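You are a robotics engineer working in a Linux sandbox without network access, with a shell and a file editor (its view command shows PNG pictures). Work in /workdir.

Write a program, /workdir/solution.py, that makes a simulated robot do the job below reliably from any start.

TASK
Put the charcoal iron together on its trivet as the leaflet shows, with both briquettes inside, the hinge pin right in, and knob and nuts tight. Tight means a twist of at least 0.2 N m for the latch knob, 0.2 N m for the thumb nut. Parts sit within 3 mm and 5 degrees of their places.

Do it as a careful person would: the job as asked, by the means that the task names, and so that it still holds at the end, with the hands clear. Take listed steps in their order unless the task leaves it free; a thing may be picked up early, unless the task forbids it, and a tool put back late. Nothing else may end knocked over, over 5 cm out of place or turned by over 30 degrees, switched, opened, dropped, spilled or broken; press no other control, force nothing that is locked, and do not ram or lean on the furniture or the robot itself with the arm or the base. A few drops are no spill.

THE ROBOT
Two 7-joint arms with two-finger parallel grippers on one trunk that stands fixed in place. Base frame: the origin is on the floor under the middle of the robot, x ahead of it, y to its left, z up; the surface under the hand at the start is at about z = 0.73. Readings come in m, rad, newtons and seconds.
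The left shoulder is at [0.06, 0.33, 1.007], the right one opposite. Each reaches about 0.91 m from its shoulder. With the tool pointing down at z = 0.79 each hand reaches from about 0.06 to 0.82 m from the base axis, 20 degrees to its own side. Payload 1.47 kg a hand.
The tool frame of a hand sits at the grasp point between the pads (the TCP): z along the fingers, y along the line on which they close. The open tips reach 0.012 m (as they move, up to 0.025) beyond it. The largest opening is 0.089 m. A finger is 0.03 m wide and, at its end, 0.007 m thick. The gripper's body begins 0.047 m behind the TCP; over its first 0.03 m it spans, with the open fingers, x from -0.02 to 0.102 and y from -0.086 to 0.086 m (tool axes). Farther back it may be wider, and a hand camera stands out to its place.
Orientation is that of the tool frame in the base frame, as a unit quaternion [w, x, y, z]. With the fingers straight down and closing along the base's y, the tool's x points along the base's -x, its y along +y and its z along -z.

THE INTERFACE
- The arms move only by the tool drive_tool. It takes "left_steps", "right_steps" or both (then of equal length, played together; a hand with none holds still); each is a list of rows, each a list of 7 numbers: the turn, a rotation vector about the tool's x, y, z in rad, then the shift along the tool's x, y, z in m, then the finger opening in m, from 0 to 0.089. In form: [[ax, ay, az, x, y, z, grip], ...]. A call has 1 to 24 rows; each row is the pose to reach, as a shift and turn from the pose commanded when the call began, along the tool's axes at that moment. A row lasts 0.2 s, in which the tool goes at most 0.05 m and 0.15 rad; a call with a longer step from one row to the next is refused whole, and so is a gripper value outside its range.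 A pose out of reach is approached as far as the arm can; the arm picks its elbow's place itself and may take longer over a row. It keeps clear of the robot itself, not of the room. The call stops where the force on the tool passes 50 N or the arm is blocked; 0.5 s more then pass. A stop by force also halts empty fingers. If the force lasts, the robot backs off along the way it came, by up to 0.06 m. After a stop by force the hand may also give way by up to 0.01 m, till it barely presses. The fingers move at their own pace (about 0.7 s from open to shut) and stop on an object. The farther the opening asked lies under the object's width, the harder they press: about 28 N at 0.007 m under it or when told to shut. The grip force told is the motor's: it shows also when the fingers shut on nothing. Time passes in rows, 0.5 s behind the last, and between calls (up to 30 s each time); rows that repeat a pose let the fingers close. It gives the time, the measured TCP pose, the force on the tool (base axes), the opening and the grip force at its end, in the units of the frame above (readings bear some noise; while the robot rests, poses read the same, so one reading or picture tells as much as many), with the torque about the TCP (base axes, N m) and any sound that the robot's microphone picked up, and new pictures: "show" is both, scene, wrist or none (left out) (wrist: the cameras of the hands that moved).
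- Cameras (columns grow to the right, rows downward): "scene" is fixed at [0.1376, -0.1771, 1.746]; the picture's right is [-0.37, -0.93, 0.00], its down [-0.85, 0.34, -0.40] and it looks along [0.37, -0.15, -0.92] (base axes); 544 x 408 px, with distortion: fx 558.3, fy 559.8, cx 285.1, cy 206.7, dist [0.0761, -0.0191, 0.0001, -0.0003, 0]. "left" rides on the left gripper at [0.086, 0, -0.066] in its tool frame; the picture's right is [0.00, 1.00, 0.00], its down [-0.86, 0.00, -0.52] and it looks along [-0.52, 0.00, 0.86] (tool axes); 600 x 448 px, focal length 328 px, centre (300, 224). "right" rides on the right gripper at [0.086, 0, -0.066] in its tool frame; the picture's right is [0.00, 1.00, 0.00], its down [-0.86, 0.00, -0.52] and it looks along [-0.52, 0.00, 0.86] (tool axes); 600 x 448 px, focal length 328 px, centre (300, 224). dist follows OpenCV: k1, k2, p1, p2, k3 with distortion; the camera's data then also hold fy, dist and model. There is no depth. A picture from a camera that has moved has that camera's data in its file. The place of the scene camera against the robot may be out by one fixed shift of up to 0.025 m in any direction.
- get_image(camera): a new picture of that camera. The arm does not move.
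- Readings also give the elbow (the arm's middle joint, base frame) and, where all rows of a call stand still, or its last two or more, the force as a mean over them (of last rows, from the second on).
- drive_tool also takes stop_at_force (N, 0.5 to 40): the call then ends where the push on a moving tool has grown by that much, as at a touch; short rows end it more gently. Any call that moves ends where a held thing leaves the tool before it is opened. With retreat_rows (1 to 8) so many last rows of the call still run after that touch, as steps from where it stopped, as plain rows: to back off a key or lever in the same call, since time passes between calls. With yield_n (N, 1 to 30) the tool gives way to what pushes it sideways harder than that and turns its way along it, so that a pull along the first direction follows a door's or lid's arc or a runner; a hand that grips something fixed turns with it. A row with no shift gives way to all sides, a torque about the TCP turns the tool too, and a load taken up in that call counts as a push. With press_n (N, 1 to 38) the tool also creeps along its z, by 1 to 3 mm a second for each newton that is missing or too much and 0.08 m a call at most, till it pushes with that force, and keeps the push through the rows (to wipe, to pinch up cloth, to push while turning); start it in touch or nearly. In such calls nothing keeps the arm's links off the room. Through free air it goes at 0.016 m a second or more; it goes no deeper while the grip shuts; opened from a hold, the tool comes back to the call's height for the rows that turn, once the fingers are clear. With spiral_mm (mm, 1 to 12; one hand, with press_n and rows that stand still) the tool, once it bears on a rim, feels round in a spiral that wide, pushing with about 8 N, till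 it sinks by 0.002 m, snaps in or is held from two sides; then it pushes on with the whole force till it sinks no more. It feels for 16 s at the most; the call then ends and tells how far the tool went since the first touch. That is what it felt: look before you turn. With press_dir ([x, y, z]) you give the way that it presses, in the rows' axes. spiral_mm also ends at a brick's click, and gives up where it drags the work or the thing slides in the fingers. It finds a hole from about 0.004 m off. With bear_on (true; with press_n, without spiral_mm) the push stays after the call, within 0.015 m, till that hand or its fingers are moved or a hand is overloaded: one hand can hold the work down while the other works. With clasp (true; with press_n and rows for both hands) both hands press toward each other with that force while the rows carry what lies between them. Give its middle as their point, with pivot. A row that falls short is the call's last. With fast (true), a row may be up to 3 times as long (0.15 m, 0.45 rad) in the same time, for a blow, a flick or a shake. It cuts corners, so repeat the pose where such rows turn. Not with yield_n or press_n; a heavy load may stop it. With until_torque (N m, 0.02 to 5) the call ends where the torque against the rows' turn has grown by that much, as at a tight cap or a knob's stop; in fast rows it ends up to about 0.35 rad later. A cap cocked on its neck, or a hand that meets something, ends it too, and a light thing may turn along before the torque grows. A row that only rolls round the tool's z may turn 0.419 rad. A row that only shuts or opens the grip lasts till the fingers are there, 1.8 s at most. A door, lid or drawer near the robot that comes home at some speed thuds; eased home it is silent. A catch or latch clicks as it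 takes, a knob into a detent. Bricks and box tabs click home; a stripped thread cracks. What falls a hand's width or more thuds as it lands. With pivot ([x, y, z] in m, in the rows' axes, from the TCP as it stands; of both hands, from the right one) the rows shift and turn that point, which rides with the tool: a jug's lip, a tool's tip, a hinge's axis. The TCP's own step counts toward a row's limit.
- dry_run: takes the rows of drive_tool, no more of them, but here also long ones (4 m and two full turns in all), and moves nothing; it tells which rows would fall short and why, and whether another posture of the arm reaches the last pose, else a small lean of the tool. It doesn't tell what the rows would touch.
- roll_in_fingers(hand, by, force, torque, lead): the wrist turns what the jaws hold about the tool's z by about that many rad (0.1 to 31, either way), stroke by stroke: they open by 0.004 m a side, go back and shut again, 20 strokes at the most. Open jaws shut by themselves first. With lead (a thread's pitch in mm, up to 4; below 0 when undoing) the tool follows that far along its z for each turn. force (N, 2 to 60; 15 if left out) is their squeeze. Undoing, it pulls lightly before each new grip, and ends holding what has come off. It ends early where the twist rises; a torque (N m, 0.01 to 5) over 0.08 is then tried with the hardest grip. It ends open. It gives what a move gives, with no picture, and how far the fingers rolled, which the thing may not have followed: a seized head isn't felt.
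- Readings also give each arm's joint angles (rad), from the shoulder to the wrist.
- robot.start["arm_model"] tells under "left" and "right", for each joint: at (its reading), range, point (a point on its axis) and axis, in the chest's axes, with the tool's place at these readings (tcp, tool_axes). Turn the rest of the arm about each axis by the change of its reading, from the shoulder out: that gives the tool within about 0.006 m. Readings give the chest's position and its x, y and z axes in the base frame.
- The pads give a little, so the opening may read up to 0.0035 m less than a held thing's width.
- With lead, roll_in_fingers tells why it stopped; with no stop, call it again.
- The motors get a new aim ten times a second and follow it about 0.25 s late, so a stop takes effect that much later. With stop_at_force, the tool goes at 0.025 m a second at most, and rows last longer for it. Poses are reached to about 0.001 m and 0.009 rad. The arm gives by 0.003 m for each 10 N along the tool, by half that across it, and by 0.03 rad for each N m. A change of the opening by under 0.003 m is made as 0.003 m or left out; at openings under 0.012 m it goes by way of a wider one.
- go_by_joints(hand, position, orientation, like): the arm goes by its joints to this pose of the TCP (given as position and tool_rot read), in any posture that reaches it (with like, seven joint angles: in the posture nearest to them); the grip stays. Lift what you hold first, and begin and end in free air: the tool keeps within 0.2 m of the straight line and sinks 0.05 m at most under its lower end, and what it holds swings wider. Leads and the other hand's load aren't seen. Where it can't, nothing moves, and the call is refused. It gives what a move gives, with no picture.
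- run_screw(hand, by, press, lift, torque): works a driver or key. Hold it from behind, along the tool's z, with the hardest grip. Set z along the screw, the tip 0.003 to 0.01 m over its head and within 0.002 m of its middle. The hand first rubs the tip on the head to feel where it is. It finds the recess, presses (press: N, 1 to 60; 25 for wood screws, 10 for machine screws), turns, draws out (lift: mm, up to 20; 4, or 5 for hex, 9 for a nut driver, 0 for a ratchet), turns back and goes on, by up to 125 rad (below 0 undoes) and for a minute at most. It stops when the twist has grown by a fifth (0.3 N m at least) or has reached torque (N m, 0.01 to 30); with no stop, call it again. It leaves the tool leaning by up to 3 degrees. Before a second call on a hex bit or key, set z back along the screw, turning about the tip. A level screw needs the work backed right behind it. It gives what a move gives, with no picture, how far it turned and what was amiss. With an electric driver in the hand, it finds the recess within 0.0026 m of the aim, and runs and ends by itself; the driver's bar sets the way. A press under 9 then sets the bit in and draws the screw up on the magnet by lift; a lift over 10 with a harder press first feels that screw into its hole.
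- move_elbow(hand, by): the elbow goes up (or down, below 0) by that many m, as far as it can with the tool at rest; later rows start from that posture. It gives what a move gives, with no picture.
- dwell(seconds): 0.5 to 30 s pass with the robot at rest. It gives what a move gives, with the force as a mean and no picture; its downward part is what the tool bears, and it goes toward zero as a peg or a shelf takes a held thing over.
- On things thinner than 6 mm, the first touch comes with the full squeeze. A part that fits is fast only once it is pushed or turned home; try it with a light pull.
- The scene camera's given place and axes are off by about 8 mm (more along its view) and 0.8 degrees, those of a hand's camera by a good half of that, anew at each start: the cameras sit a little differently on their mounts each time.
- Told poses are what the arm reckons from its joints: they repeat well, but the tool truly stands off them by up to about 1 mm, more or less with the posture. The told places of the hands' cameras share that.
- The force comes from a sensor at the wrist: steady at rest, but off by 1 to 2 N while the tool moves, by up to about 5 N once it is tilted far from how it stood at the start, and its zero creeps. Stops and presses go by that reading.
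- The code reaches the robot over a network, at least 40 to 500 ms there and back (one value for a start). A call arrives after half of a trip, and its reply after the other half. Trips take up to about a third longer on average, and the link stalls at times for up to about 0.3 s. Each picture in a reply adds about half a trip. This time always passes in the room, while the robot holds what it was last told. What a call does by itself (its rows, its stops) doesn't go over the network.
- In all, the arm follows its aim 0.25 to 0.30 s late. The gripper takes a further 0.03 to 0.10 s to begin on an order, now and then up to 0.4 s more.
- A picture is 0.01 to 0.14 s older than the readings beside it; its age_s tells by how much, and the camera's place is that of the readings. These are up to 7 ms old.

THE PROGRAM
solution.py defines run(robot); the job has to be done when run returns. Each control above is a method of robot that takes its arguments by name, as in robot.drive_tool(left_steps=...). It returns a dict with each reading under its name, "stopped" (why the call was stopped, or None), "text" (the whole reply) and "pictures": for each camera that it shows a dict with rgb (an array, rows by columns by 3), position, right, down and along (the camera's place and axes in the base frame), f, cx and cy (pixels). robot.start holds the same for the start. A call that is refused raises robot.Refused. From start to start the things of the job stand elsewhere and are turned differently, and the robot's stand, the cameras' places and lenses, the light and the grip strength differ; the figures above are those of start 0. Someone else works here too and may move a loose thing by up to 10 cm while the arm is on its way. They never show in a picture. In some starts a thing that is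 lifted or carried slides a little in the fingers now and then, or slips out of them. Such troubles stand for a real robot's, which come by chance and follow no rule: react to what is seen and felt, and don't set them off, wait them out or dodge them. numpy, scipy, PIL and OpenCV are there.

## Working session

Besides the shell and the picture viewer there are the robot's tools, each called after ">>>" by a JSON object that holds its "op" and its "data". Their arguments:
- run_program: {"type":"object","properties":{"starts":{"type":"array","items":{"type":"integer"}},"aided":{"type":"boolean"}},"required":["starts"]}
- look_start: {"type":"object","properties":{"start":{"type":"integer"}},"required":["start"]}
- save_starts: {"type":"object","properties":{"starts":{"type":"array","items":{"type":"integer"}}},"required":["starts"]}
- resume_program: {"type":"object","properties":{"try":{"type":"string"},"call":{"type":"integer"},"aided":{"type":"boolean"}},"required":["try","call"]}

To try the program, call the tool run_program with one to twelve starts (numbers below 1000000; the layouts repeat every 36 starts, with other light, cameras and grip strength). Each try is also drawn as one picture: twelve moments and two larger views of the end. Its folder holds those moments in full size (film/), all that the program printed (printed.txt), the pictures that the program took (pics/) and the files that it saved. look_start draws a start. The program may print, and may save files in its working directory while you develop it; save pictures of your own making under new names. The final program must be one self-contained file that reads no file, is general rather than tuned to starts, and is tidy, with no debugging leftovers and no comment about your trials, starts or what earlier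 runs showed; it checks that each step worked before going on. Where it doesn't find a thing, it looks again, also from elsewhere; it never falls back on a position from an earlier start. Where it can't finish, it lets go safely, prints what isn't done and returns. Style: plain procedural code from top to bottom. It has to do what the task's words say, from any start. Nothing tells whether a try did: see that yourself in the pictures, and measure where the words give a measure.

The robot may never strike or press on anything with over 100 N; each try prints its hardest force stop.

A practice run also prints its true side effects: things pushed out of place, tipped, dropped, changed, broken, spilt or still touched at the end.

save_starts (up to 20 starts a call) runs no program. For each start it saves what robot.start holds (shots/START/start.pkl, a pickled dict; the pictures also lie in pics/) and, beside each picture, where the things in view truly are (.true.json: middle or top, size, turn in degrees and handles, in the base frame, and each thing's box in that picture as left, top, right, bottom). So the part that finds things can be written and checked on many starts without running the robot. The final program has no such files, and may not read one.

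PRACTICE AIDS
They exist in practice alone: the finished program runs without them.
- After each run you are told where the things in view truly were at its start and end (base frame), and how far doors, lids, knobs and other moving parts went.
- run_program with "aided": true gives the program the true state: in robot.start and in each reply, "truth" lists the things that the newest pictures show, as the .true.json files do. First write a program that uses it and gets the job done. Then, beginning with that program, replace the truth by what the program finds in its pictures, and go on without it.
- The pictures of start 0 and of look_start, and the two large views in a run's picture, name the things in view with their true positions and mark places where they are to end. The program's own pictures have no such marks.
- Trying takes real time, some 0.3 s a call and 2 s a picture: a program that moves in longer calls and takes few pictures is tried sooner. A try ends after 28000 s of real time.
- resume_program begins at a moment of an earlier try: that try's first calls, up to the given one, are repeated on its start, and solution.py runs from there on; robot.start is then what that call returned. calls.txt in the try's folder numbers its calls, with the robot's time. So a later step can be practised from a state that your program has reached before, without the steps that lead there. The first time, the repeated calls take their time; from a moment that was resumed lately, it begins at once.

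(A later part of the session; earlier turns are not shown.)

>>> {"op": "run_program", "data": {"starts": [0,1,2,3,4,5,6,7,8,9,10,11], "aided": true}}

```text
start 0: the program ran to its end; ended at 674 s after 395 calls; force stops 0; side effects: none; picture: runs/025_start0/film.png
truly, at the start (base frame, m): fire grate middle [0.538, -0.069, 0.754], turned 160.0 degrees; charcoal briquette middle [0.38, -0.081, 0.748], turned -132.0 degrees; charcoal briquette middle [0.334, -0.291, 0.748], turned 91.0 degrees; iron lid middle [0.591, -0.316, 0.783], turned 87.0 degrees; hinge pin middle [0.488, -0.57, 0.746], turned -90.0 degrees; handle pillar middle [0.383, -0.324, 0.758], turned 15.0 degrees; handle pillar middle [0.345, -0.422, 0.758], turned 32.0 degrees; wooden handle middle [0.314, -0.525, 0.743], turned 111.0 degrees; latch knob middle [0.579, -0.607, 0.745], turned -10.0 degrees; thumb nut middle [0.607, -0.468, 0.737], turned 101.0 degrees; thumb nut middle [0.625, -0.519, 0.737], turned 146.0 degrees; charcoal iron body middle [0.46, -0.293, 0.791], turned -90.0 degrees; pressure screw middle [0.505, 0.065, 0.767], turned -90.0 degrees; wing nut middle [0.435, 0.095, 0.749], turned -90.0 degrees; spacer tube middle [0.58, 0.05, 0.764], turned -90.0 degrees; crank middle [0.322, 0.13, 0.741], turned 0.0 degrees
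truly, at the end (base frame, m): fire grate middle [0.461, -0.285, 0.783], turned -90.0 degrees; charcoal briquette middle [0.46, -0.237, 0.788], turned 150.0 degrees; charcoal briquette middle [0.46, -0.319, 0.788], turned 30.0 degrees; iron lid middle [0.459, -0.292, 0.866], turned -90.0 degrees; hinge pin middle [0.488, -0.57, 0.746], turned -90.0 degrees; handle pillar middle [0.383, -0.324, 0.758], turned 15.0 degrees; handle pillar middle [0.345, -0.422, 0.758], turned 32.0 degrees; wooden handle middle [0.314, -0.525, 0.743], turned 111.0 degrees; latch knob middle [0.579, -0.607, 0.745], turned -10.0 degrees; thumb nut middle [0.607, -0.468, 0.737], turned 101.0 degrees; thumb nut middle [0.625, -0.519, 0.737], turned 146.0 degrees; charcoal iron body middle [0.46, -0.293, 0.791], turned -90.0 degrees; lower roller middle [0.404, 0.426, 0.759], turned -180.0 degrees; wing nut middle [0.435, 0.18, 0.749], turned -90.0 degrees; thick washer middle [0.515, 0.195, 0.749], turned -90.0 degrees; crank middle [0.322, 0.13, 0.741], turned 0.0 degrees
lid: it doesn't sit in its place
lid: it doesn't sit in its place
lid: it slipped out of the fingers
lid: it isn't to be seen
lid: stopped in row 5 (right hand): the arm was blocked; the commanded pose is now the measured one
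lid: stopped in row 4 (right hand): the arm was blocked (forearm on something outside); the commanded pose is now the measured one
lid: stopped in row 4 (right hand): the arm was blocked (forearm on something outside); the commanded pose is now the measured one
lid: stopped in row 4 (right hand): the arm was blocked (forearm on something outside); the commanded pose is now the measured one
not done: lid, pin, knob, pillar, pillar, handle, nut, nut

start 1: the program ran to its end; ended at 881 s after 416 calls; force stops 0; side effects: none; picture: runs/025_start1/film.png
truly, at the start (base frame, m): fire grate middle [0.632, -0.019, 0.754], turned -88.0 degrees; charcoal briquette middle [0.366, 0.024, 0.748], turned -61.0 degrees; charcoal briquette middle [0.377, -0.105, 0.748], turned -122.0 degrees; iron lid middle [0.665, -0.227, 0.783], turned -95.0 degrees; hinge pin middle [0.537, -0.52, 0.746], turned -90.0 degrees; handle pillar middle [0.361, -0.348, 0.758], turned 164.0 degrees; handle pillar middle [0.362, -0.204, 0.758], turned -101.0 degrees; wooden handle middle [0.545, -0.583, 0.743], turned -2.0 degrees; latch knob middle [0.504, -0.434, 0.753], turned -62.0 degrees; thumb nut middle [0.63, -0.399, 0.737], turned 112.0 degrees; thumb nut middle [0.726, -0.409, 0.737], turned 62.0 degrees; charcoal iron body middle [0.51, -0.243, 0.791], turned -90.0 degrees; pressure screw middle [0.555, 0.115, 0.767], turned -90.0 degrees; wing nut middle [0.485, 0.145, 0.749], turned -90.0 degrees; crank middle [0.372, 0.18, 0.741], turned 0.0 degrees
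truly, at the end (base frame, m): fire grate middle [0.511, -0.235, 0.783], turned -90.0 degrees; charcoal briquette middle [0.51, -0.187, 0.788], turned -90.0 degrees; charcoal briquette middle [0.512, -0.27, 0.788], turned 150.0 degrees; iron lid middle [0.51, -0.243, 0.866], turned -90.0 degrees; hinge pin middle [0.537, -0.52, 0.746], turned -90.0 degrees; handle pillar middle [0.361, -0.348, 0.758], turned 164.0 degrees; handle pillar middle [0.362, -0.204, 0.758], turned -101.0 degrees; wooden handle middle [0.545, -0.583, 0.743], turned -2.0 degrees; latch knob middle [0.504, -0.434, 0.753], turned -62.0 degrees; thumb nut middle [0.63, -0.399, 0.737], turned 112.0 degrees; thumb nut middle [0.726, -0.409, 0.737], turned 62.0 degrees; charcoal iron body middle [0.51, -0.243, 0.791], turned -90.0 degrees; pressure screw middle [0.555, 0.115, 0.767], turned -90.0 degrees; leaflet middle [0.869, -0.138, 0.863], turned -91.0 degrees; wing nut middle [0.485, 0.23, 0.749], turned -90.0 degrees; crank middle [0.372, 0.18, 0.741], turned 0.0 degrees
lid: it doesn't sit in its place
lid: it doesn't sit in its place
lid: it doesn't sit in its place
lid: it doesn't sit in its place
lid: it doesn't sit in its place
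lid: it doesn't sit in its place
lid: it doesn't sit in its place
lid: it doesn't sit in its place
not done: lid, pin, knob, pillar, pillar, handle, nut, nut

start 2: the program ran to its end; ended at 777 s after 459 calls; force stops 1, the hardest at 50 N; side effects: none; picture: runs/025_start2/film.png
truly, at the start (base frame, m): fire grate middle [0.64, -0.01, 0.754], turned 82.0 degrees; charcoal briquette middle [0.361, -0.158, 0.748], turned -179.0 degrees; charcoal briquette middle [0.525, -0.001, 0.748], turned -69.0 degrees; iron lid middle [0.65, -0.22, 0.783], turned -104.0 degrees; hinge pin middle [0.538, -0.52, 0.746], turned -90.0 degrees; handle pillar middle [0.406, -0.142, 0.758], turned -23.0 degrees; handle pillar middle [0.668, -0.494, 0.758], turned -47.0 degrees; wooden handle middle [0.377, -0.332, 0.743], turned -79.0 degrees; latch knob middle [0.403, -0.523, 0.745], turned -35.0 degrees; thumb nut middle [0.53, -0.446, 0.745], turned 118.0 degrees; thumb nut middle [0.675, -0.37, 0.737], turned 24.0 degrees; pressure screw middle [0.555, 0.115, 0.767], turned -90.0 degrees; charcoal iron body middle [0.51, -0.243, 0.791], turned -90.0 degrees; wing nut middle [0.485, 0.145, 0.749], turned -90.0 degrees; crank middle [0.372, 0.18, 0.741], turned 0.0 degrees; spacer tube middle [0.63, 0.1, 0.764], turned -90.0 degrees
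truly, at the end (base frame, m): fire grate middle [0.509, -0.235, 0.783], turned -90.0 degrees; charcoal briquette middle [0.509, -0.187, 0.788], turned -30.0 degrees; charcoal briquette middle [0.511, -0.27, 0.788], turned -150.0 degrees; iron lid middle [0.51, -0.243, 0.866], turned -90.0 degrees; hinge pin middle [0.538, -0.52, 0.746], turned -90.0 degrees; handle pillar middle [0.406, -0.142, 0.758], turned -23.0 degrees; handle pillar middle [0.668, -0.494, 0.758], turned -47.0 degrees; wooden handle middle [0.377, -0.332, 0.743], turned -79.0 degrees; latch knob middle [0.403, -0.523, 0.745], turned -35.0 degrees; thumb nut middle [0.53, -0.446, 0.745], turned 118.0 degrees; thumb nut middle [0.675, -0.37, 0.737], turned 24.0 degrees; charcoal iron body middle [0.509, -0.243, 0.791], turned -90.0 degrees; upper roller middle [0.374, 0.49, 0.759], turned -180.0 degrees; lower roller middle [0.454, 0.476, 0.759], turned -180.0 degrees; leaflet middle [0.872, -0.196, 0.863], turned -91.0 degrees; pressure screw middle [0.555, 0.115, 0.767], turned -90.0 degrees
briquette: it has slid in the fingers
lid: it slipped out of the fingers
lid: it doesn't sit in its place
lid: it doesn't sit in its place
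lid: it doesn't sit in its place
lid: it doesn't sit in its place
lid: it doesn't sit in its place
lid: it doesn't sit in its place
lid: it doesn't sit in its place
not done: lid, pin, knob, pillar, pillar, handle, nut, nut

start 3: the program ran to its end; ended at 649 s after 427 calls; force stops 1, the hardest at 50 N; side effects: none; picture: runs/025_start3/film.png
truly, at the start (base frame, m): fire grate middle [0.485, -0.032, 0.754], turned 85.0 degrees; charcoal briquette middle [0.375, -0.089, 0.748], turned 170.0 degrees; charcoal briquette middle [0.309, -0.067, 0.748], turned 110.0 degrees; iron lid middle [0.63, -0.217, 0.783], turned -91.0 degrees; hinge pin middle [0.487, -0.52, 0.746], turned -90.0 degrees; handle pillar middle [0.541, -0.333, 0.758], turned 69.0 degrees; handle pillar middle [0.574, -0.495, 0.758], turned 40.0 degrees; wooden handle middle [0.324, -0.334, 0.743], turned 34.0 degrees; latch knob middle [0.406, -0.505, 0.753], turned -19.0 degrees; thumb nut middle [0.486, -0.396, 0.745], turned 75.0 degrees; thumb nut middle [0.471, -0.451, 0.745], turned -62.0 degrees; pressure screw middle [0.505, 0.115, 0.767], turned -90.0 degrees; charcoal iron body middle [0.46, -0.243, 0.791], turned -90.0 degrees; wing nut middle [0.435, 0.145, 0.749], turned -90.0 degrees; spacer tube middle [0.58, 0.1, 0.764], turned -90.0 degrees; crank middle [0.322, 0.18, 0.741], turned 0.0 degrees
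truly, at the end (base frame, m): fire grate middle [0.46, -0.236, 0.783], turned -90.0 degrees; charcoal briquette middle [0.461, -0.188, 0.788], turned 90.0 degrees; charcoal briquette middle [0.46, -0.27, 0.788], turned 29.0 degrees; iron lid middle [0.46, -0.244, 0.866], turned -90.0 degrees; hinge pin middle [0.487, -0.52, 0.746], turned -90.0 degrees; handle pillar middle [0.541, -0.333, 0.758], turned 69.0 degrees; handle pillar middle [0.574, -0.495, 0.758], turned 40.0 degrees; wooden handle middle [0.324, -0.334, 0.743], turned 34.0 degrees; latch knob middle [0.406, -0.505, 0.753], turned -19.0 degrees; thumb nut middle [0.486, -0.396, 0.745], turned 75.0 degrees; thumb nut middle [0.471, -0.451, 0.745], turned -62.0 degrees; charcoal iron body middle [0.46, -0.243, 0.791], turned -90.0 degrees; upper roller middle [0.324, 0.49, 0.759], turned 180.0 degrees; lower roller middle [0.404, 0.475, 0.759], turned 180.0 degrees; leaflet middle [0.805, -0.14, 0.863], turned -92.0 degrees; wing nut middle [0.435, 0.23, 0.749], turned -90.0 degrees
lid: it doesn't sit in its place
lid: it doesn't sit in its place
lid: it doesn't sit in its place
lid: it doesn't sit in its place
lid: it doesn't sit in its place
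lid: it doesn't sit in its place
lid: it doesn't sit in its place
lid: it doesn't sit in its place
not done: lid, pin, knob, pillar, pillar, handle, nut, nut

start 4: the program ran to its end; ended at 665 s after 408 calls; force stops 0; side effects: none; picture: runs/025_start4/film.png
truly, at the start (base frame, m): fire grate middle [0.559, -0.012, 0.754], turned 179.0 degrees; charcoal briquette middle [0.385, 0.076, 0.748], turned 61.0 degrees; charcoal briquette middle [0.411, -0.14, 0.748], turned -23.0 degrees; iron lid middle [0.66, -0.421, 0.783], turned -97.0 degrees; hinge pin middle [0.537, -0.52, 0.746], turned -90.0 degrees; handle pillar middle [0.372, -0.44, 0.758], turned 11.0 degrees; handle pillar middle [0.676, -0.141, 0.758], turned -170.0 degrees; wooden handle middle [0.386, -0.269, 0.743], turned 112.0 degrees; latch knob middle [0.451, -0.552, 0.747], turned 62.0 degrees; thumb nut middle [0.452, -0.376, 0.737], turned -90.0 degrees; thumb nut middle [0.518, -0.442, 0.745], turned -101.0 degrees; pressure screw middle [0.555, 0.115, 0.767], turned -90.0 degrees; wing nut middle [0.485, 0.145, 0.749], turned -90.0 degrees; charcoal iron body middle [0.51, -0.243, 0.791], turned -90.0 degrees; crank middle [0.372, 0.18, 0.741], turned 0.0 degrees; spacer tube middle [0.63, 0.1, 0.764], turned -90.0 degrees
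truly, at the end (base frame, m): fire grate middle [0.51, -0.235, 0.783], turned -90.0 degrees; charcoal briquette middle [0.511, -0.186, 0.788], turned 30.0 degrees; charcoal briquette middle [0.51, -0.269, 0.788], turned -30.0 degrees; iron lid middle [0.51, -0.243, 0.866], turned -90.0 degrees; hinge pin middle [0.537, -0.52, 0.746], turned -90.0 degrees; handle pillar middle [0.372, -0.44, 0.758], turned 11.0 degrees; handle pillar middle [0.676, -0.141, 0.758], turned -170.0 degrees; wooden handle middle [0.386, -0.269, 0.743], turned 112.0 degrees; latch knob middle [0.451, -0.552, 0.747], turned 62.0 degrees; thumb nut middle [0.452, -0.376, 0.737], turned -90.0 degrees; thumb nut middle [0.518, -0.442, 0.745], turned -101.0 degrees; charcoal iron body middle [0.51, -0.243, 0.791], turned -90.0 degrees; upper roller middle [0.374, 0.49, 0.759], turned 180.0 degrees; lower roller middle [0.454, 0.475, 0.759], turned 180.0 degrees; wing nut middle [0.485, 0.23, 0.749], turned -90.0 degrees; crank middle [0.372, 0.18, 0.741], turned 0.0 degrees
lid: it doesn't sit in its place
lid: it doesn't sit in its place
lid: it doesn't sit in its place
lid: it slipped out of the fingers
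lid: it isn't to be seen
lid: stopped in row 5 (right hand): the arm was blocked; the commanded pose is now the measured one
lid: stopped in row 2 (right hand): the arm was blocked; the commanded pose is now the measured one
lid: stopped in row 3 (right hand): the arm was blocked; the commanded pose is now the measured one
not done: lid, pin, knob, pillar, pillar, handle, nut, nut

start 5: the program ran to its end; ended at 734 s after 450 calls; force stops 0; side effects: none; picture: runs/025_start5/film.png
truly, at the start (base frame, m): fire grate middle [0.711, -0.027, 0.754], turned 169.0 degrees; charcoal briquette middle [0.51, 0.053, 0.748], turned 177.0 degrees; charcoal briquette middle [0.472, -0.049, 0.748], turned 45.0 degrees; iron lid middle [0.752, -0.29, 0.783], turned -85.0 degrees; hinge pin middle [0.638, -0.52, 0.746], turned -90.0 degrees; handle pillar middle [0.499, -0.177, 0.758], turned -119.0 degrees; handle pillar middle [0.482, -0.374, 0.758], turned 163.0 degrees; wooden handle middle [0.481, -0.487, 0.743], turned -99.0 degrees; latch knob middle [0.557, -0.453, 0.753], turned 39.0 degrees; thumb nut middle [0.635, -0.422, 0.745], turned -78.0 degrees; thumb nut middle [0.67, -0.472, 0.745], turned 45.0 degrees; pressure screw middle [0.655, 0.115, 0.767], turned -90.0 degrees; wing nut middle [0.585, 0.145, 0.749], turned -90.0 degrees; crank middle [0.472, 0.18, 0.741], turned 0.0 degrees; charcoal iron body middle [0.61, -0.243, 0.791], turned -90.0 degrees; wing nut middle [0.585, 0.23, 0.749], turned -90.0 degrees
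truly, at the end (base frame, m): fire grate middle [0.611, -0.236, 0.783], turned -90.0 degrees; charcoal briquette middle [0.611, -0.188, 0.788], turned 149.0 degrees; charcoal briquette middle [0.61, -0.27, 0.788], turned -30.0 degrees; iron lid middle [0.611, -0.244, 0.866], turned -90.0 degrees; hinge pin middle [0.638, -0.52, 0.746], turned -90.0 degrees; handle pillar middle [0.499, -0.177, 0.758], turned -119.0 degrees; handle pillar middle [0.482, -0.374, 0.758], turned 163.0 degrees; wooden handle middle [0.481, -0.487, 0.743], turned -99.0 degrees; latch knob middle [0.557, -0.453, 0.753], turned 39.0 degrees; thumb nut middle [0.635, -0.422, 0.745], turned -78.0 degrees; thumb nut middle [0.67, -0.472, 0.745], turned 45.0 degrees; charcoal iron body middle [0.61, -0.243, 0.791], turned -90.0 degrees; leaflet middle [0.932, -0.179, 0.863], turned -89.0 degrees; upper roller middle [0.474, 0.49, 0.759], turned -180.0 degrees; pressure screw middle [0.655, 0.115, 0.767], turned -90.0 degrees; spacer tube middle [0.73, 0.1, 0.764], turned -90.0 degrees
lid: it doesn't sit in its place
lid: it doesn't sit in its place
lid: it doesn't sit in its place
lid: it doesn't sit in its place
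lid: it doesn't sit in its place
lid: it doesn't sit in its place
lid: it doesn't sit in its place
lid: it doesn't sit in its place
not done: lid, pin, knob, pillar, pillar, handle, nut, nut

start 6: the program ran to its end; ended at 784 s after 447 calls; force stops 0; side effects: none; picture: runs/025_start6/film.png
truly, at the start (base frame, m): fire grate middle [0.452, -0.066, 0.754], turned -90.0 degrees; charcoal briquette middle [0.32, -0.042, 0.748], turned 178.0 degrees; charcoal briquette middle [0.313, -0.178, 0.748], turned 134.0 degrees; iron lid middle [0.591, -0.329, 0.783], turned -84.0 degrees; hinge pin middle [0.487, -0.57, 0.746], turned -90.0 degrees; handle pillar middle [0.341, -0.279, 0.758], turned 48.0 degrees; handle pillar middle [0.365, -0.372, 0.758], turned 72.0 degrees; wooden handle middle [0.298, -0.386, 0.743], turned -104.0 degrees; latch knob middle [0.405, -0.536, 0.753], turned 37.0 degrees; thumb nut middle [0.422, -0.434, 0.742], turned -69.0 degrees; thumb nut middle [0.458, -0.506, 0.745], turned 165.0 degrees; pressure screw middle [0.505, 0.065, 0.767], turned -90.0 degrees; wing nut middle [0.435, 0.095, 0.749], turned -90.0 degrees; charcoal iron body middle [0.46, -0.293, 0.791], turned -90.0 degrees; spacer tube middle [0.58, 0.05, 0.764], turned -90.0 degrees; crank middle [0.322, 0.13, 0.741], turned 0.0 degrees
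truly, at the end (base frame, m): fire grate middle [0.461, -0.286, 0.783], turned -90.0 degrees; charcoal briquette middle [0.46, -0.32, 0.788], turned 30.0 degrees; charcoal briquette middle [0.46, -0.238, 0.788], turned 30.0 degrees; iron lid middle [0.46, -0.294, 0.866], turned -90.0 degrees; hinge pin middle [0.487, -0.57, 0.746], turned -90.0 degrees; handle pillar middle [0.341, -0.279, 0.758], turned 48.0 degrees; handle pillar middle [0.365, -0.372, 0.758], turned 72.0 degrees; wooden handle middle [0.298, -0.386, 0.743], turned -104.0 degrees; latch knob middle [0.405, -0.536, 0.753], turned 37.0 degrees; thumb nut middle [0.422, -0.434, 0.742], turned -69.0 degrees; thumb nut middle [0.458, -0.506, 0.745], turned 165.0 degrees; charcoal iron body middle [0.459, -0.293, 0.791], turned -90.0 degrees; lower roller middle [0.404, 0.425, 0.759], turned 180.0 degrees; leaflet middle [0.799, -0.245, 0.863], turned -83.0 degrees; pressure screw middle [0.505, 0.065, 0.767], turned -90.0 degrees; wing nut middle [0.435, 0.18, 0.749], turned -90.0 degrees
briquette: it isn't where it was
lid: it doesn't sit in its place
lid: it doesn't sit in its place
lid: it doesn't sit in its place
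lid: it doesn't sit in its place
lid: it doesn't sit in its place
lid: it doesn't sit in its place
lid: it doesn't sit in its place
lid: it doesn't sit in its place
not done: lid, pin, knob, pillar, pillar, handle, nut, nut

start 7: the program ran to its end; ended at 868 s after 433 calls; force stops 1, the hardest at 50 N; side effects: none; picture: runs/025_start7/film.png
truly, at the start (base frame, m): fire grate middle [0.597, -0.116, 0.754], turned -88.0 degrees; charcoal briquette middle [0.46, -0.122, 0.748], turned 157.0 degrees; charcoal briquette middle [0.441, -0.316, 0.748], turned 78.0 degrees; iron lid middle [0.703, -0.376, 0.783], turned 76.0 degrees; hinge pin middle [0.588, -0.62, 0.746], turned -90.0 degrees; handle pillar middle [0.452, -0.643, 0.758], turned 12.0 degrees; handle pillar middle [0.746, -0.568, 0.758], turned 127.0 degrees; wooden handle middle [0.421, -0.534, 0.743], turned 128.0 degrees; latch knob middle [0.523, -0.611, 0.753], turned -95.0 degrees; thumb nut middle [0.566, -0.515, 0.745], turned -81.0 degrees; thumb nut middle [0.533, -0.568, 0.745], turned -90.0 degrees; pressure screw middle [0.605, 0.015, 0.767], turned -90.0 degrees; wing nut middle [0.535, 0.045, 0.749], turned -90.0 degrees; crank middle [0.422, 0.08, 0.741], turned 0.0 degrees; charcoal iron body middle [0.56, -0.343, 0.791], turned -90.0 degrees; spacer tube middle [0.68, 0.0, 0.764], turned -90.0 degrees
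truly, at the end (base frame, m): fire grate middle [0.561, -0.336, 0.783], turned -90.0 degrees; charcoal briquette middle [0.561, -0.369, 0.788], turned 90.0 degrees; charcoal briquette middle [0.561, -0.289, 0.788], turned 30.0 degrees; iron lid middle [0.56, -0.343, 0.866], turned -90.0 degrees; hinge pin middle [0.588, -0.62, 0.746], turned -90.0 degrees; handle pillar middle [0.452, -0.643, 0.758], turned 12.0 degrees; handle pillar middle [0.746, -0.568, 0.758], turned 127.0 degrees; wooden handle middle [0.421, -0.534, 0.743], turned 128.0 degrees; latch knob middle [0.523, -0.611, 0.753], turned -95.0 degrees; thumb nut middle [0.566, -0.515, 0.745], turned -81.0 degrees; thumb nut middle [0.533, -0.568, 0.745], turned -90.0 degrees; charcoal iron body middle [0.56, -0.343, 0.791], turned -90.0 degrees; upper roller middle [0.424, 0.39, 0.759], turned -180.0 degrees; lower roller middle [0.504, 0.376, 0.759], turned -180.0 degrees; leaflet middle [0.918, -0.276, 0.863], turned -89.0 degrees; pressure screw middle [0.605, 0.015, 0.767], turned -90.0 degrees
lid: it doesn't sit in its place
lid: it doesn't sit in its place
lid: it doesn't sit in its place
lid: it doesn't sit in its place
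lid: it doesn't sit in its place
lid: it doesn't sit in its place
lid: it doesn't sit in its place
lid: it doesn't sit in its place
not done: lid, pin, knob, pillar, pillar, handle, nut, nut

start 8: the program ran to its end; ended at 267 s after 148 calls; force stops 0; side effects: none; picture: runs/025_start8/film.png
truly, at the start (base frame, m): fire grate middle [0.6, -0.112, 0.754], turned 172.0 degrees; charcoal briquette middle [0.353, 0.034, 0.748], turned 13.0 degrees; charcoal briquette middle [0.427, -0.122, 0.748], turned 60.0 degrees; iron lid middle [0.661, -0.355, 0.783], turned -86.0 degrees; hinge pin middle [0.538, -0.57, 0.746], turned -90.0 degrees; handle pillar middle [0.375, -0.325, 0.758], turned 23.0 degrees; handle pillar middle [0.348, -0.518, 0.758], turned 49.0 degrees; wooden handle middle [0.382, -0.599, 0.743], turned -145.0 degrees; latch knob middle [0.48, -0.497, 0.753], turned -102.0 degrees; thumb nut middle [0.463, -0.43, 0.739], turned -98.0 degrees; thumb nut middle [0.403, -0.47, 0.737], turned 176.0 degrees; pressure screw middle [0.555, 0.065, 0.767], turned -90.0 degrees; wing nut middle [0.485, 0.095, 0.749], turned -90.0 degrees; crank middle [0.372, 0.13, 0.741], turned 0.0 degrees; charcoal iron body middle [0.51, -0.293, 0.791], turned -90.0 degrees; spacer tube middle [0.63, 0.05, 0.764], turned -90.0 degrees
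truly, at the end (base frame, m): fire grate middle [0.511, -0.285, 0.783], turned -90.0 degrees; charcoal briquette middle [0.416, -0.082, 0.747], turned -62.0 degrees; charcoal briquette middle [0.51, -0.238, 0.788], turned -90.0 degrees; iron lid middle [0.661, -0.355, 0.783], turned -86.0 degrees; hinge pin middle [0.538, -0.57, 0.746], turned -90.0 degrees; handle pillar middle [0.375, -0.325, 0.758], turned 23.0 degrees; handle pillar middle [0.348, -0.518, 0.758], turned 49.0 degrees; wooden handle middle [0.382, -0.599, 0.743], turned -145.0 degrees; latch knob middle [0.48, -0.497, 0.753], turned -102.0 degrees; thumb nut middle [0.463, -0.43, 0.739], turned -98.0 degrees; thumb nut middle [0.403, -0.47, 0.737], turned 176.0 degrees; pressure screw middle [0.555, 0.065, 0.767], turned -90.0 degrees; wing nut middle [0.485, 0.095, 0.749], turned -90.0 degrees; crank middle [0.372, 0.13, 0.741], turned 0.0 degrees; charcoal iron body middle [0.51, -0.293, 0.791], turned -90.0 degrees; spacer tube middle [0.63, 0.05, 0.764], turned -90.0 degrees
briquette: it slipped out of the fingers
briquette: the hand met something
briquette: there is no way to grip it
briquette: there is no way to grip it
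briquette: there is no way to grip it
briquette: there is no way to grip it
briquette: there is no way to grip it
briquette: there is no way to grip it
briquette: there is no way to grip it
briquette: there is no way to grip it
not done: briquette, lid, pin, knob, pillar, pillar, handle, nut, nut

start 9: the program ran to its end; ended at 698 s after 454 calls; force stops 0; side effects: none; picture: runs/025_start9/film.png
truly, at the start (base frame, m): fire grate middle [0.469, -0.085, 0.754], turned -67.0 degrees; charcoal briquette middle [0.358, -0.06, 0.748], turned 53.0 degrees; charcoal briquette middle [0.324, -0.275, 0.748], turned -114.0 degrees; iron lid middle [0.632, -0.302, 0.783], turned -93.0 degrees; hinge pin middle [0.538, -0.57, 0.746], turned -90.0 degrees; handle pillar middle [0.345, -0.329, 0.758], turned -47.0 degrees; handle pillar middle [0.405, -0.359, 0.758], turned 150.0 degrees; wooden handle middle [0.367, -0.476, 0.743], turned 66.0 degrees; latch knob middle [0.415, -0.592, 0.745], turned 157.0 degrees; thumb nut middle [0.504, -0.462, 0.745], turned -89.0 degrees; thumb nut middle [0.555, -0.479, 0.745], turned 61.0 degrees; pressure screw middle [0.555, 0.065, 0.767], turned -90.0 degrees; wing nut middle [0.485, 0.095, 0.749], turned -90.0 degrees; spacer tube middle [0.63, 0.05, 0.764], turned -90.0 degrees; crank middle [0.372, 0.13, 0.741], turned 0.0 degrees; thick washer middle [0.565, 0.135, 0.749], turned -90.0 degrees
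truly, at the end (base frame, m): fire grate middle [0.51, -0.284, 0.783], turned -90.0 degrees; charcoal briquette middle [0.51, -0.237, 0.788], turned -30.0 degrees; iron lid middle [0.498, -0.3, 0.879], turned -92.0 degrees; hinge pin middle [0.538, -0.57, 0.746], turned -90.0 degrees; handle pillar middle [0.345, -0.329, 0.758], turned -47.0 degrees; handle pillar middle [0.405, -0.359, 0.758], turned 150.0 degrees; wooden handle middle [0.367, -0.476, 0.743], turned 66.0 degrees; latch knob middle [0.415, -0.592, 0.745], turned 157.0 degrees; thumb nut middle [0.504, -0.462, 0.745], turned -89.0 degrees; thumb nut middle [0.555, -0.479, 0.745], turned 61.0 degrees; charcoal iron body middle [0.51, -0.293, 0.791], turned -90.0 degrees; lower roller middle [0.454, 0.426, 0.759], turned -180.0 degrees; pressure screw middle [0.555, 0.065, 0.767], turned -90.0 degrees; wing nut middle [0.485, 0.095, 0.749], turned -90.0 degrees; wing nut middle [0.485, 0.18, 0.749], turned -90.0 degrees; crank middle [0.372, 0.13, 0.741], turned 0.0 degrees
lid: it doesn't sit in its place
lid: it doesn't sit in its place
lid: it doesn't sit in its place
lid: it doesn't sit in its place
lid: it doesn't sit in its place
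lid: it slipped out of the fingers
lid: it isn't to be seen
lid: stopped in row 6 (right hand): the arm was blocked; the commanded pose is now the measured one
not done: lid, pin, knob, pillar, pillar, handle, nut, nut

start 10: the program ran to its end; ended at 796 s after 473 calls; force stops 0; side effects: none; picture: runs/025_start10/film.png
truly, at the start (base frame, m): fire grate middle [0.462, -0.14, 0.754], turned -153.0 degrees; charcoal briquette middle [0.286, -0.08, 0.748], turned -85.0 degrees; iron lid middle [0.528, -0.348, 0.783], turned -93.0 degrees; hinge pin middle [0.438, -0.62, 0.746], turned -90.0 degrees; handle pillar middle [0.251, -0.515, 0.758], turned 104.0 degrees; handle pillar middle [0.275, -0.474, 0.758], turned 121.0 degrees; wooden handle middle [0.277, -0.315, 0.743], turned -52.0 degrees; latch knob middle [0.424, -0.559, 0.753], turned -103.0 degrees; thumb nut middle [0.327, -0.468, 0.737], turned -156.0 degrees; thumb nut middle [0.374, -0.562, 0.745], turned 35.0 degrees; pressure screw middle [0.455, 0.015, 0.767], turned -90.0 degrees; spacer tube middle [0.53, 0.0, 0.764], turned -90.0 degrees; spacer tube middle [0.53, 0.05, 0.764], turned -90.0 degrees; wing nut middle [0.385, 0.045, 0.749], turned -90.0 degrees; thick washer middle [0.465, 0.085, 0.749], turned -90.0 degrees; coil spring middle [0.53, 0.1, 0.753], turned -90.0 degrees
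truly, at the end (base frame, m): fire grate middle [0.411, -0.337, 0.783], turned -90.0 degrees; iron lid middle [0.411, -0.343, 0.866], turned -90.0 degrees; hinge pin middle [0.438, -0.62, 0.746], turned -90.0 degrees; handle pillar middle [0.251, -0.515, 0.758], turned 104.0 degrees; handle pillar middle [0.275, -0.474, 0.758], turned 121.0 degrees; wooden handle middle [0.277, -0.315, 0.743], turned -52.0 degrees; latch knob middle [0.424, -0.559, 0.753], turned -103.0 degrees; thumb nut middle [0.327, -0.468, 0.737], turned -156.0 degrees; thumb nut middle [0.374, -0.562, 0.745], turned 35.0 degrees; charcoal iron body middle [0.41, -0.342, 0.791], turned -90.0 degrees; lower roller middle [0.354, 0.376, 0.759], turned -180.0 degrees; upper roller middle [0.274, 0.39, 0.759], turned -180.0 degrees; pressure screw middle [0.455, 0.015, 0.767], turned -90.0 degrees; leaflet middle [0.737, -0.15, 0.863], turned -81.0 degrees; spacer tube middle [0.53, 0.0, 0.764], turned -90.0 degrees; wing nut middle [0.385, 0.13, 0.749], turned -90.0 degrees
lid: it doesn't sit in its place
lid: it doesn't sit in its place
lid: it doesn't sit in its place
lid: it doesn't sit in its place
lid: it doesn't sit in its place
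lid: it doesn't sit in its place
lid: it doesn't sit in its place
lid: it doesn't sit in its place
not done: lid, pin, knob, pillar, pillar, handle, nut, nut

start 11: the program ran to its end; ended at 763 s after 446 calls; force stops 0; side effects: none; picture: runs/025_start11/film.png
truly, at the start (base frame, m): fire grate middle [0.636, -0.044, 0.754], turned 83.0 degrees; charcoal briquette middle [0.443, -0.02, 0.748], turned 74.0 degrees; charcoal briquette middle [0.492, -0.126, 0.748], turned 112.0 degrees; iron lid middle [0.75, -0.267, 0.783], turned -106.0 degrees; hinge pin middle [0.637, -0.52, 0.746], turned -90.0 degrees; handle pillar middle [0.591, -0.436, 0.766], turned -87.0 degrees; handle pillar middle [0.427, -0.558, 0.758], turned -37.0 degrees; wooden handle middle [0.513, -0.376, 0.743], turned -95.0 degrees; latch knob middle [0.475, -0.52, 0.745], turned -29.0 degrees; thumb nut middle [0.646, -0.477, 0.745], turned -137.0 degrees; thumb nut middle [0.72, -0.534, 0.737], turned 42.0 degrees; charcoal iron body middle [0.61, -0.243, 0.791], turned -90.0 degrees; pressure screw middle [0.655, 0.115, 0.767], turned -90.0 degrees; wing nut middle [0.585, 0.145, 0.749], turned -90.0 degrees; crank middle [0.472, 0.18, 0.741], turned 0.0 degrees; spacer tube middle [0.73, 0.1, 0.764], turned -90.0 degrees
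truly, at the end (base frame, m): fire grate middle [0.611, -0.236, 0.783], turned -90.0 degrees; charcoal briquette middle [0.61, -0.186, 0.788], turned 30.0 degrees; charcoal briquette middle [0.611, -0.27, 0.788], turned 30.0 degrees; iron lid middle [0.611, -0.243, 0.866], turned -90.0 degrees; hinge pin middle [0.637, -0.52, 0.746], turned -90.0 degrees; handle pillar middle [0.591, -0.436, 0.766], turned -87.0 degrees; handle pillar middle [0.427, -0.558, 0.758], turned -37.0 degrees; wooden handle middle [0.513, -0.376, 0.743], turned -95.0 degrees; latch knob middle [0.475, -0.52, 0.745], turned -29.0 degrees; thumb nut middle [0.646, -0.477, 0.745], turned -137.0 degrees; thumb nut middle [0.72, -0.534, 0.737], turned 42.0 degrees; charcoal iron body middle [0.61, -0.243, 0.791], turned -90.0 degrees; leaflet middle [0.957, -0.173, 0.863], turned -94.0 degrees; pressure screw middle [0.655, 0.115, 0.767], turned -90.0 degrees; spacer tube middle [0.73, 0.1, 0.764], turned -90.0 degrees; crank middle [0.472, 0.18, 0.741], turned 0.0 degrees
lid: it doesn't sit in its place
lid: it doesn't sit in its place
lid: it doesn't sit in its place
lid: it doesn't sit in its place
lid: it doesn't sit in its place
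lid: it doesn't sit in its place
lid: it doesn't sit in its place
lid: it doesn't sit in its place
not done: lid, pin, knob, pillar, pillar, handle, nut, nut
```

```bash
cd /workdir
for s in 0 1 2 3 4 5 6 7 8 9 10 11; do echo "$s: $(grep -h 'confirm/feel' runs/025_start$s/moves.txt | grep -c stopped) $(grep -B1 -h 'confirm ->\|confirm SETB' runs/025_start$s/trace.txt | grep 'feel' | awk '{printf "%s ", $5}') grip $(grep -h 'pick_up/set_grip' runs/025_start$s/moves.txt | head -1 | awk '{print $NF}')"; done; grep -h "confirm" runs/025_start3/moves.txt | sed -n 16,24p | cut -c1-130; grep -H STOPPED runs/025_start*/trace.txt | sed 's/runs.025_//;s/.trace.txt//;s/; the commanded pose is now the measured one//;s/(right hand)//' | cut -c1-170
```

```text
0: 10 7.0 6.5 6.3 8.6 8.7  grip 27.2
1: 22 7.0 6.4 6.5 8.1 8.4 8.6 8.9 8.4 8.3 8.4 8.4  grip 27.7
2: 20 7.0 7.2 6.7 8.6 8.8 8.8 8.8 8.6 9.1 8.7  grip 27.8
3: 22 7.2 6.4 6.4 8.6 8.5 8.7 8.4 8.6 8.7 8.6 8.5  grip 27.8
4: 12 6.9 6.6 6.6 8.5 8.9 8.7  grip 27.4
5: 22 7.3 6.2 6.2 8.2 8.3 8.3 8.3 8.4 8.4 8.4 8.3  grip 27.5
6: 22 7.0 6.5 6.6 8.6 8.4 8.6 8.5 8.5 8.6 8.5 8.5  grip 28.3
7: 22 6.1 6.1 6.3 8.4 8.5 8.0 8.4 8.7 8.1 8.4 8.0  grip 27.3
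8: 4 6.9 6.9  grip 27.5
9: 16 7.0 6.9 7.3 8.8 8.9 8.9 8.7 8.7  grip 24.6
10: 22 7.1 6.4 6.4 8.4 8.7 8.5 8.4 8.5 9.0 8.6 8.4  grip 25.4
11: 22 7.5 6.8 6.6 8.9 8.7 8.9 8.4 9.0 9.2 8.5 8.8  grip 27.6
167 277.4 confirm/shift/move 2 [ 459.4 -231.6  873.5] y270.2 t0.3 F [-0.3  0.5  0.5] T [-0.11, -0.02, 0.0] w27.7 0.1 stops so far:
168 278.6 confirm/move 3 [ 459.9 -230.9  873.3] y270.2 t0.3 F [-0.3  0.4  0.4] T [-0.06, -0.03, 0.01] w0.0 22.6 stops so far: 1, t
169 280.7 confirm/feel/move 15 [ 459.6 -231.2  868.2] y270.2 t0.3 F [-0.1  0.3  0.7] T [-0.06, 0.01, 0.0] w0.0 22.6 stops so far: 
170 282.0 confirm/feel/move 10 [ 459.9 -231.   868.2] y270.2 t0.3 F [-0.2  0.3  0.9] T [-0.07, -0.01, 0.0] w0.0 23.1 stops so far:
171 283.0 confirm/shift/move 2 [ 459.9 -231.8  883.1] y270.2 t0.3 F [-0.1  0.3  0.2] T [-0.06, 0.01, -0.01] w0.0 22.7 stops so far
202 327.2 confirm/shift/move 2 [ 459.5 -231.3  872.7] y270.0 t0.3 F [-0.2  0.5  0.2] T [-0.1, -0.01, 0.0] w27.7 0.0 stops so far: 
203 328.8 confirm/move 3 [ 459.5 -231.3  872.7] y270.0 t0.3 F [-0.1  0.5  0.3] T [-0.1, 0.01, 0.0] w0.0 21.9 stops so far: 1, the 
204 331.0 confirm/feel/move 15 [ 460.3 -231.   868.1] y270.0 t0.2 F [-0.2  0.6  0.6] T [-0.09, -0.01, 0.02] w0.0 21.8 stops so far
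205 332.3 confirm/feel/move 10 [ 460.4 -230.9  868.1] y270.0 t0.3 F [-0.1  0.5  0.5] T [-0.09, 0.0, 0.01] w0.0 22.4 stops so far: 
start0: 236   413 STOPPED stopped in row 2 : the held thing left the tool close_lid/find_hole/hover/travel/glide
start0: 343   587 STOPPED stopped in row 5 : the arm was blocked fetch/search/scan/glide
start0: 360   617 STOPPED stopped in row 4 : the arm was blocked (forearm on something outside) fetch/search/scan/glide
start0: 377   645 STOPPED stopped in row 4 : the arm was blocked (forearm on something outside) fetch/search/scan/glide
start0: 394   673 STOPPED stopped in row 4 : the arm was blocked (forearm on something outside) fetch/search/scan/glide
start2: 200   359 STOPPED stopped in row 1 : the held thing left the tool fetch/take_view
start4: 373   612 STOPPED stopped in row 5 : the arm was blocked fetch/search/scan/glide
start4: 390   638 STOPPED stopped in row 2 : the arm was blocked fetch/search/scan/glide
start4: 407   664 STOPPED stopped in row 3 : the arm was blocked fetch/search/scan/glide
start8:  81   157 STOPPED stopped in row 5 : the held thing left the tool lay_inside/hover/travel/glide
start9: 351   538 STOPPED stopped in row 2 : the held thing left the tool close_lid/find_hole/hover/travel/glide
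start9: 453   697 STOPPED stopped in row 6 : the arm was blocked fetch/search/scan/travel/glide
```

```bash
cd /workdir && for s in 2 3 7; do n=$(grep -n -m1 "stops so far" runs/025_start$s/moves.txt | cut -d: -f1); echo "== $s"; sed -n "$((n-4)),$((n+1))p" runs/025_start$s/moves.txt | cut -c1-260; done; for s in 0 4 9; do echo "== $s $(grep take_stock runs/025_start$s/trace.txt | cut -c1-60)"; grep -B1 -m2 "blocked" runs/025_start$s/moves.txt | cut -c1-150; done
```

```text
== 2
63 129.8 lay_inside/let_go/back_off/move 2 [ 509.5 -227.9  817.9] y90.1 t0.1 F [ 0.1 -0.3  0.4] T [0.05, 0.02, -0.01] w16.1 0.1 
64 131.1 confirm/shift/move 3 [ 509.1 -227.9  837.5] y90.1 t0.1 F [ 0.1 -0.3  0.1] T [0.04, 0.01, -0.01] w16.1 0.1 
65 132.4 confirm/move 3 [ 509.2 -227.9  837.5] y90.1 t0.1 F [ 0.1 -0.3  0.4] T [0.04, 0.02, -0.01] w0.0 22.5 
66 135.0 confirm/feel/move 15 [ 510.1 -228.2  831.7] y90.1 t0.1 F [-0.3 -0.1  1.3] T [0.03, -0.03, -0.02] w0.0 22.2 stopped in row 10 (right hand): the force on the tool changed by as much as was asked; the commanded pose now lies on the row's line, as far alo
67 136.2 confirm/feel/move 9 [ 509.3 -228.3  831.2] y90.1 t0.1 F [-0.1 -0.2  0.1] T [0.04, -0.01, 0.0] w0.0 22.3 stops so far: 1, the hardest at 50 N|stopped in row 3 (right hand): the force on the tool passed its limit at 50 N (the readings are from after the
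68 137.3 confirm/shift/move 2 [ 510.  -227.8  847. ] y90.1 t0.1 F [ 0.1 -0.1  0.3] T [0.02, 0.03, 0.0] w0.0 22.3 stops so far: 1, the hardest at 50 N
== 3
63 118.7 lay_inside/let_go/back_off/move 2 [ 459.2 -228.7  818.1] y90.3 t0.2 F [-0.2  0.4  0. ] T [-0.07, -0.02, 0.01] w16.0 0.1 
64 119.8 confirm/shift/move 3 [ 459.9 -228.7  838.3] y90.3 t0.2 F [-0.1  0.5 -0.1] T [-0.09, 0.0, 0.01] w16.0 0.0 
65 121.0 confirm/move 3 [ 460.  -228.8  838.2] y90.3 t0.5 F [-0.2  0.5  0.1] T [-0.08, -0.01, 0.01] w0.0 22.4 
66 123.5 confirm/feel/move 15 [ 460.1 -229.   831.3] y90.3 t0.5 F [-0.4  0.3  0.6] T [-0.05, -0.03, 0.0] w0.0 22.7 stopped in row 10 (right hand): the force on the tool changed by as much as was asked; the commanded pose now lies on the row's line, as far alon
67 124.6 confirm/feel/move 9 [ 460.2 -229.   831.3] y90.3 t0.5 F [-0.1  0.4  0.3] T [-0.08, 0.0, 0.02] w0.0 22.6 stops so far: 1, the hardest at 50 N|stopped in row 3 (right hand): the force on the tool passed its limit at 50 N (the readings are from after the
68 125.6 confirm/shift/move 2 [ 460.2 -229.   846.4] y90.3 t0.4 F [-0.3  0.2 -0.1] T [-0.04, -0.03, 0.0] w0.0 22.9 stops so far: 1, the hardest at 50 N
== 7
61 138.1 lay_inside/let_go/back_off/move 2 [ 560.3 -328.1  818.7] y90.2 t0.4 F [-0.2  0.   0.2] T [0.0, -0.03, -0.01] w15.9 0.1 
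62 139.8 confirm/shift/move 3 [ 560.3 -328.   838.4] y90.2 t0.4 F [ 0.3  0.  -0.1] T [-0.01, 0.04, -0.01] w15.9 0.0 
63 141.3 confirm/move 3 [ 560.3 -328.1  838.2] y90.1 t0.1 F [-0.1 -0.1 -0.3] T [0.0, -0.01, -0.01] w0.0 22.8 
64 144.1 confirm/feel/move 15 [ 560.4 -328.   831.8] y90.1 t0.1 F [0.1 0.  0.4] T [0.0, 0.02, 0.01] w0.0 22.9 stopped in row 9 (right hand): the force on the tool changed by as much as was asked; the commanded pose now lies on the row's line, as far along as t
65 145.5 confirm/feel/move 8 [ 560.8 -327.6  831.4] y90.0 t0.2 F [0.2 0.1 0.1] T [-0.01, 0.04, -0.01] w9.9 0.2 stops so far: 1, the hardest at 50 N|stopped in row 3 (right hand): the force on the tool passed its limit at 50 N (the readings are from after the s
66 147.0 confirm/shift/move 2 [ 561.1 -327.9  847.2] y90.0 t0.2 F [-0.2  0.   0. ] T [0.0, -0.03, 0.0] w0.0 0.0 stops so far: 1, the hardest at 50 N
== 0   33    63 take_stock -> table 728.9 side -654 clar 0.94 mou
342 584.3 fetch/search/scan/take_view 1 [ 394.8 -427.6  968.4] y179.7 t31.1 F [ 0.1 -1.7 -0.1] T [0.23, 0.0, 0.12] w60.1 0.2 
343 586.9 fetch/search/scan/glide 5 [ 500.3 -426.3  965.4] y180.0 t30.5 F [-0.1 -1.3 -0.3] T [0.18, -0.04, 0.08] w29.9 0.0 the right forearm leant on 
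--
359 614.3 fetch/search/scan/take_view 1 [ 319.9 -497.6  968.2] y180.1 t30.9 F [-0.2 -1.5 -0.2] T [0.21, -0.03, 0.11] w88.9 0.0 hardest press of base, 
360 616.7 fetch/search/scan/glide 4 [ 396.7 -497.8  966.6] y180.0 t30.6 F [-0.3 -1.5  0.1] T [0.19, -0.03, 0.1] w60.1 0.0 the right forearm leant on s
== 4   33    61 take_stock -> table 728.7 side -604 clar 1.00 mou
372 610.0 fetch/search/scan/take_view 1 [ 490.9 -297.6  968.4] y179.9 t31.3 F [-2.   0.7  1.4] T [-0.11, -0.12, -0.06] w60.1 0.2 
373 611.6 fetch/search/scan/glide 5 [ 398.7 -296.6  967.9] y179.9 t31.7 F [-2.   0.6  1.1] T [-0.07, -0.14, -0.04] w29.9 0.0 the right forearm leant o
--
389 637.0 fetch/search/scan/take_view 1 [ 359.5 -447.4  968.7] y180.1 t30.9 F [-2.   1.1  1. ] T [-0.15, -0.16, -0.08] w88.9 0.0 stops so far: 1
390 638.1 fetch/search/scan/glide 5 [ 366.8 -448.1  968.1] y179.7 t30.9 F [-1.7  0.8  0.9] T [-0.11, -0.13, -0.06] w59.5 0.1 the right forearm leant o
== 9   33    59 take_stock -> table 728.6 side -655 clar 0.83 mou
452 689.8 fetch/search/scan/take_view 1 [360.5 -48.3 968.1] y179.9 t31.0 F [ 0.2 -0.6 -0.6] T [0.1, -0.01, 0.04] w29.7 0.1 
453 697.3 fetch/search/scan/travel/glide 11 [ 343.7 -220.5  972.1] y180.7 t31.2 F [ 0.  -0.2 -0.7] T [0.04, -0.04, 0.01] w29.7 0.1 the right forearm l
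```

```bash
cd /workdir && for s in 0 2 4 8 9; do echo "== $s"; grep -B3 -m1 "left the tool" runs/025_start$s/moves.txt | cut -c1-175;  done; grep -A12 -m1 "left the tool" runs/025_start8/trace.txt | cut -c1-170; echo; grep -H "SETBACK" runs/025_start*/trace.txt | grep -v "sit in\|no way\|blocked" | sed 's/runs.025_//;s/.trace.txt//' | cut -c1-100
```

```text
== 0
233 408.5 fetch/pick_up/set_grip 3 [ 459.9 -281.1  851.1] y269.8 t0.0 F [-0.8 -0.2  1.4] T [0.1, -0.05, -0.02] w12.1 28.2 
234 410.4 fetch/pick_up/feel/move 6 [ 459.7 -281.4  870.6] y269.8 t0.1 F [-0.3  0.1 -6. ] T [-0.01, -0.04, -0.01] w12.1 28.2 
235 411.4 fetch/take_view 1 [ 459.7 -281.4  870.4] y269.8 t0.1 F [-0.1 -0.1 -6.2] T [0.01, -0.01, -0.01] w12.1 27.6 
236 412.7 close_lid/find_hole/hover/travel/glide 2 [ 460.1 -281.2  898.5] y269.8 t0.0 F [-0.4 -0.2  0. ] T [0.04, -0.05, -0.01] w0.0 22.4 stopped in row 2 (right hand): the he
== 2
197 354.8 fetch/pick_up/feel/move 12 [ 653.  -209.5  767. ] y255.9 t0.2 F [0.  0.1 0.3] T [-0.01, 0.0, -0.01] w30.0 0.1 stops so far: 1, the hardest at 50 N
198 356.3 fetch/pick_up/set_grip 3 [ 653.1 -209.1  767.1] y255.9 t0.4 F [1.3 0.8 0.4] T [0.08, -0.13, -0.02] w12.0 28.2 stops so far: 1, the hardest at 50 N
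199 358.3 fetch/pick_up/feel/move 6 [ 653.8 -209.6  789.9] y255.8 t0.1 F [-0.5  0.1  0. ] T [-0.01, -0.08, -0.01] w12.0 0.1 stops so far: 1, the hardest at 50 N
200 358.8 fetch/take_view 1 [ 652.9 -209.4  787.6] y255.8 t0.1 F [-0.1  0.2  0.5] T [-0.02, -0.01, -0.01] w0.0 22.2 stops so far: 1, the hardest at 50 N|stopped in row 1 (righ
== 4
281 457.6 fetch/pick_up/move 2 [ 509.5 -231.   883.6] y270.2 t0.5 F [-0.3  0.2 -0.3] T [-0.03, -0.04, 0.0] w29.9 0.0 
282 460.7 fetch/pick_up/feel/move 12 [ 510.2 -231.   850.8] y270.2 t0.4 F [-0.2 -0.1 -0.1] T [0.01, -0.02, -0.01] w29.9 0.0 
283 462.4 fetch/pick_up/set_grip 3 [ 510.2 -231.   851. ] y270.2 t0.4 F [-0.2  0.2  0. ] T [-0.25, 0.02, -0.06] w12.0 28.3 
284 464.2 fetch/pick_up/feel/move 6 [ 510.9 -230.8  871. ] y270.2 t0.5 F [-0.3  0.3 -0.3] T [-0.04, -0.02, 0.01] w0.0 22.7 stopped in row 6 (right hand): the held thing left t
== 8
78 152.5 fetch/pick_up/feel/move 6 [352.9  34.  793.7] y162.9 t0.1 F [-0.2  0.  -0.8] T [-0.02, -0.03, -0.01] w34.5 28.0 
79 153.4 fetch/take_view 1 [352.8  33.9 793.5] y162.9 t0.1 F [-0.3  0.  -0.8] T [0.0, -0.04, -0.01] w34.5 28.4 
80 155.1 lay_inside/hover/travel/glide 4 [352.9  34.  904.6] y162.9 t0.1 F [-0.1  0.  -0.9] T [-0.01, -0.01, 0.0] w34.5 27.9 
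81 156.9 lay_inside/hover/travel/glide 9 [ 418.7 -146.   904.5] y137.2 t0.6 F [-0.2  0.  -0.1] T [-0.01, -0.03, -0.02] w0.0 17.7 heard: thud|stopped in row 5 (right hand): the
== 9
348 534.7 fetch/pick_up/set_grip 3 [ 511.  -282.   850.8] y269.7 t0.3 F [-0.5 -0.2  0.2] T [0.21, 0.05, 0.07] w12.1 25.1 
349 536.5 fetch/pick_up/feel/move 6 [ 510.3 -282.4  870.2] y269.7 t0.3 F [-0.2  0.  -5.8] T [0.01, -0.01, 0.0] w12.1 25.0 
350 537.3 fetch/take_view 1 [ 510.5 -282.3  870.5] y269.7 t0.3 F [-0.4 -0.1 -6.2] T [0.03, -0.05, 0.0] w12.1 24.8 
351 538.4 close_lid/find_hole/hover/travel/glide 2 [ 511.1 -282.2  897.7] y269.7 t0.1 F [0.1 0.2 0.2] T [0.0, 0.03, -0.01] w0.0 20.2 stopped in row 2 (right hand): the held th
  81   157 STOPPED stopped in row 5 (right hand): the held thing left the tool; the commanded pose is now the measured one lay_inside/hover/travel/glide
  81   157 plan_grip -> briquette tool [ 426.8 -122.2  774.2] y210.5 t0.0 hold [ 0.  -0.  45.4] lean 0.0 side -0.0
  83   161 sight -> [ 431.3 -126.1  728.7] y58.0 t0.0 s0.67 err [ 0.3 -0.1 -1.3] dy-0.0 truetilt 0
  86   164 sight -> [ 431.3 -126.3  728.5] y57.7 t0.0 s0.72 err [ 0.3 -0.3 -1.5] dy-0.3 truetilt 0
  86   164 plan_grip -> briquette tool [ 431.3 -126.3  773.9] y207.7 t0.0 hold [ 0.  -0.  45.4] lean 0.0 side -0.0
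  89   168 sight -> [ 431.3 -126.3  728.6] y57.6 t0.0 s0.74 err [ 0.3 -0.3 -1.4] dy-0.4 truetilt 0
  92   172 sight -> [ 431.3 -126.4  728.5] y57.5 t0.0 s0.67 err [ 0.3 -0.4 -1.5] dy-0.5 truetilt 0
  94   176 sight -> [ 431.3 -126.4  728.4] y57.6 t0.0 s0.38 err [ 0.3 -0.4 -1.6] dy-0.4 truetilt 0
  98   183 feel -> 6.0 F [-0.3  0.  -0.3]
  99   184 pick_up SETBACK the hand met something
  99   184 plan_grip -> briquette tool [ 431.3 -126.4  773.8] y267.6 t0.0 hold [ 0.   0.  45.4] lean 0.0 side -0.0
 102   189 sight -> [ 430.9 -126.4  728.8] y57.4 t0.0 s0.66 err [-0.1 -0.4 -1.2] dy-0.6 truetilt 0
 105   193 sight -> [ 431.1 -126.7  728.6] y57.5 t0.0 s0.73 err [ 0.1 -0.7 -1.4] dy-0.5 truetilt 0

start0: 299   510 search SETBACK it isn't to be seen
start4: 284   464 feel SETBACK it slipped out of the fingers
start4: 348   564 search SETBACK it isn't to be seen
start6:  75   156 sight SETBACK it isn't where it was
start8:  99   184 pick_up SETBACK the hand met something
start9: 414   631 search SETBACK it isn't to be seen
```

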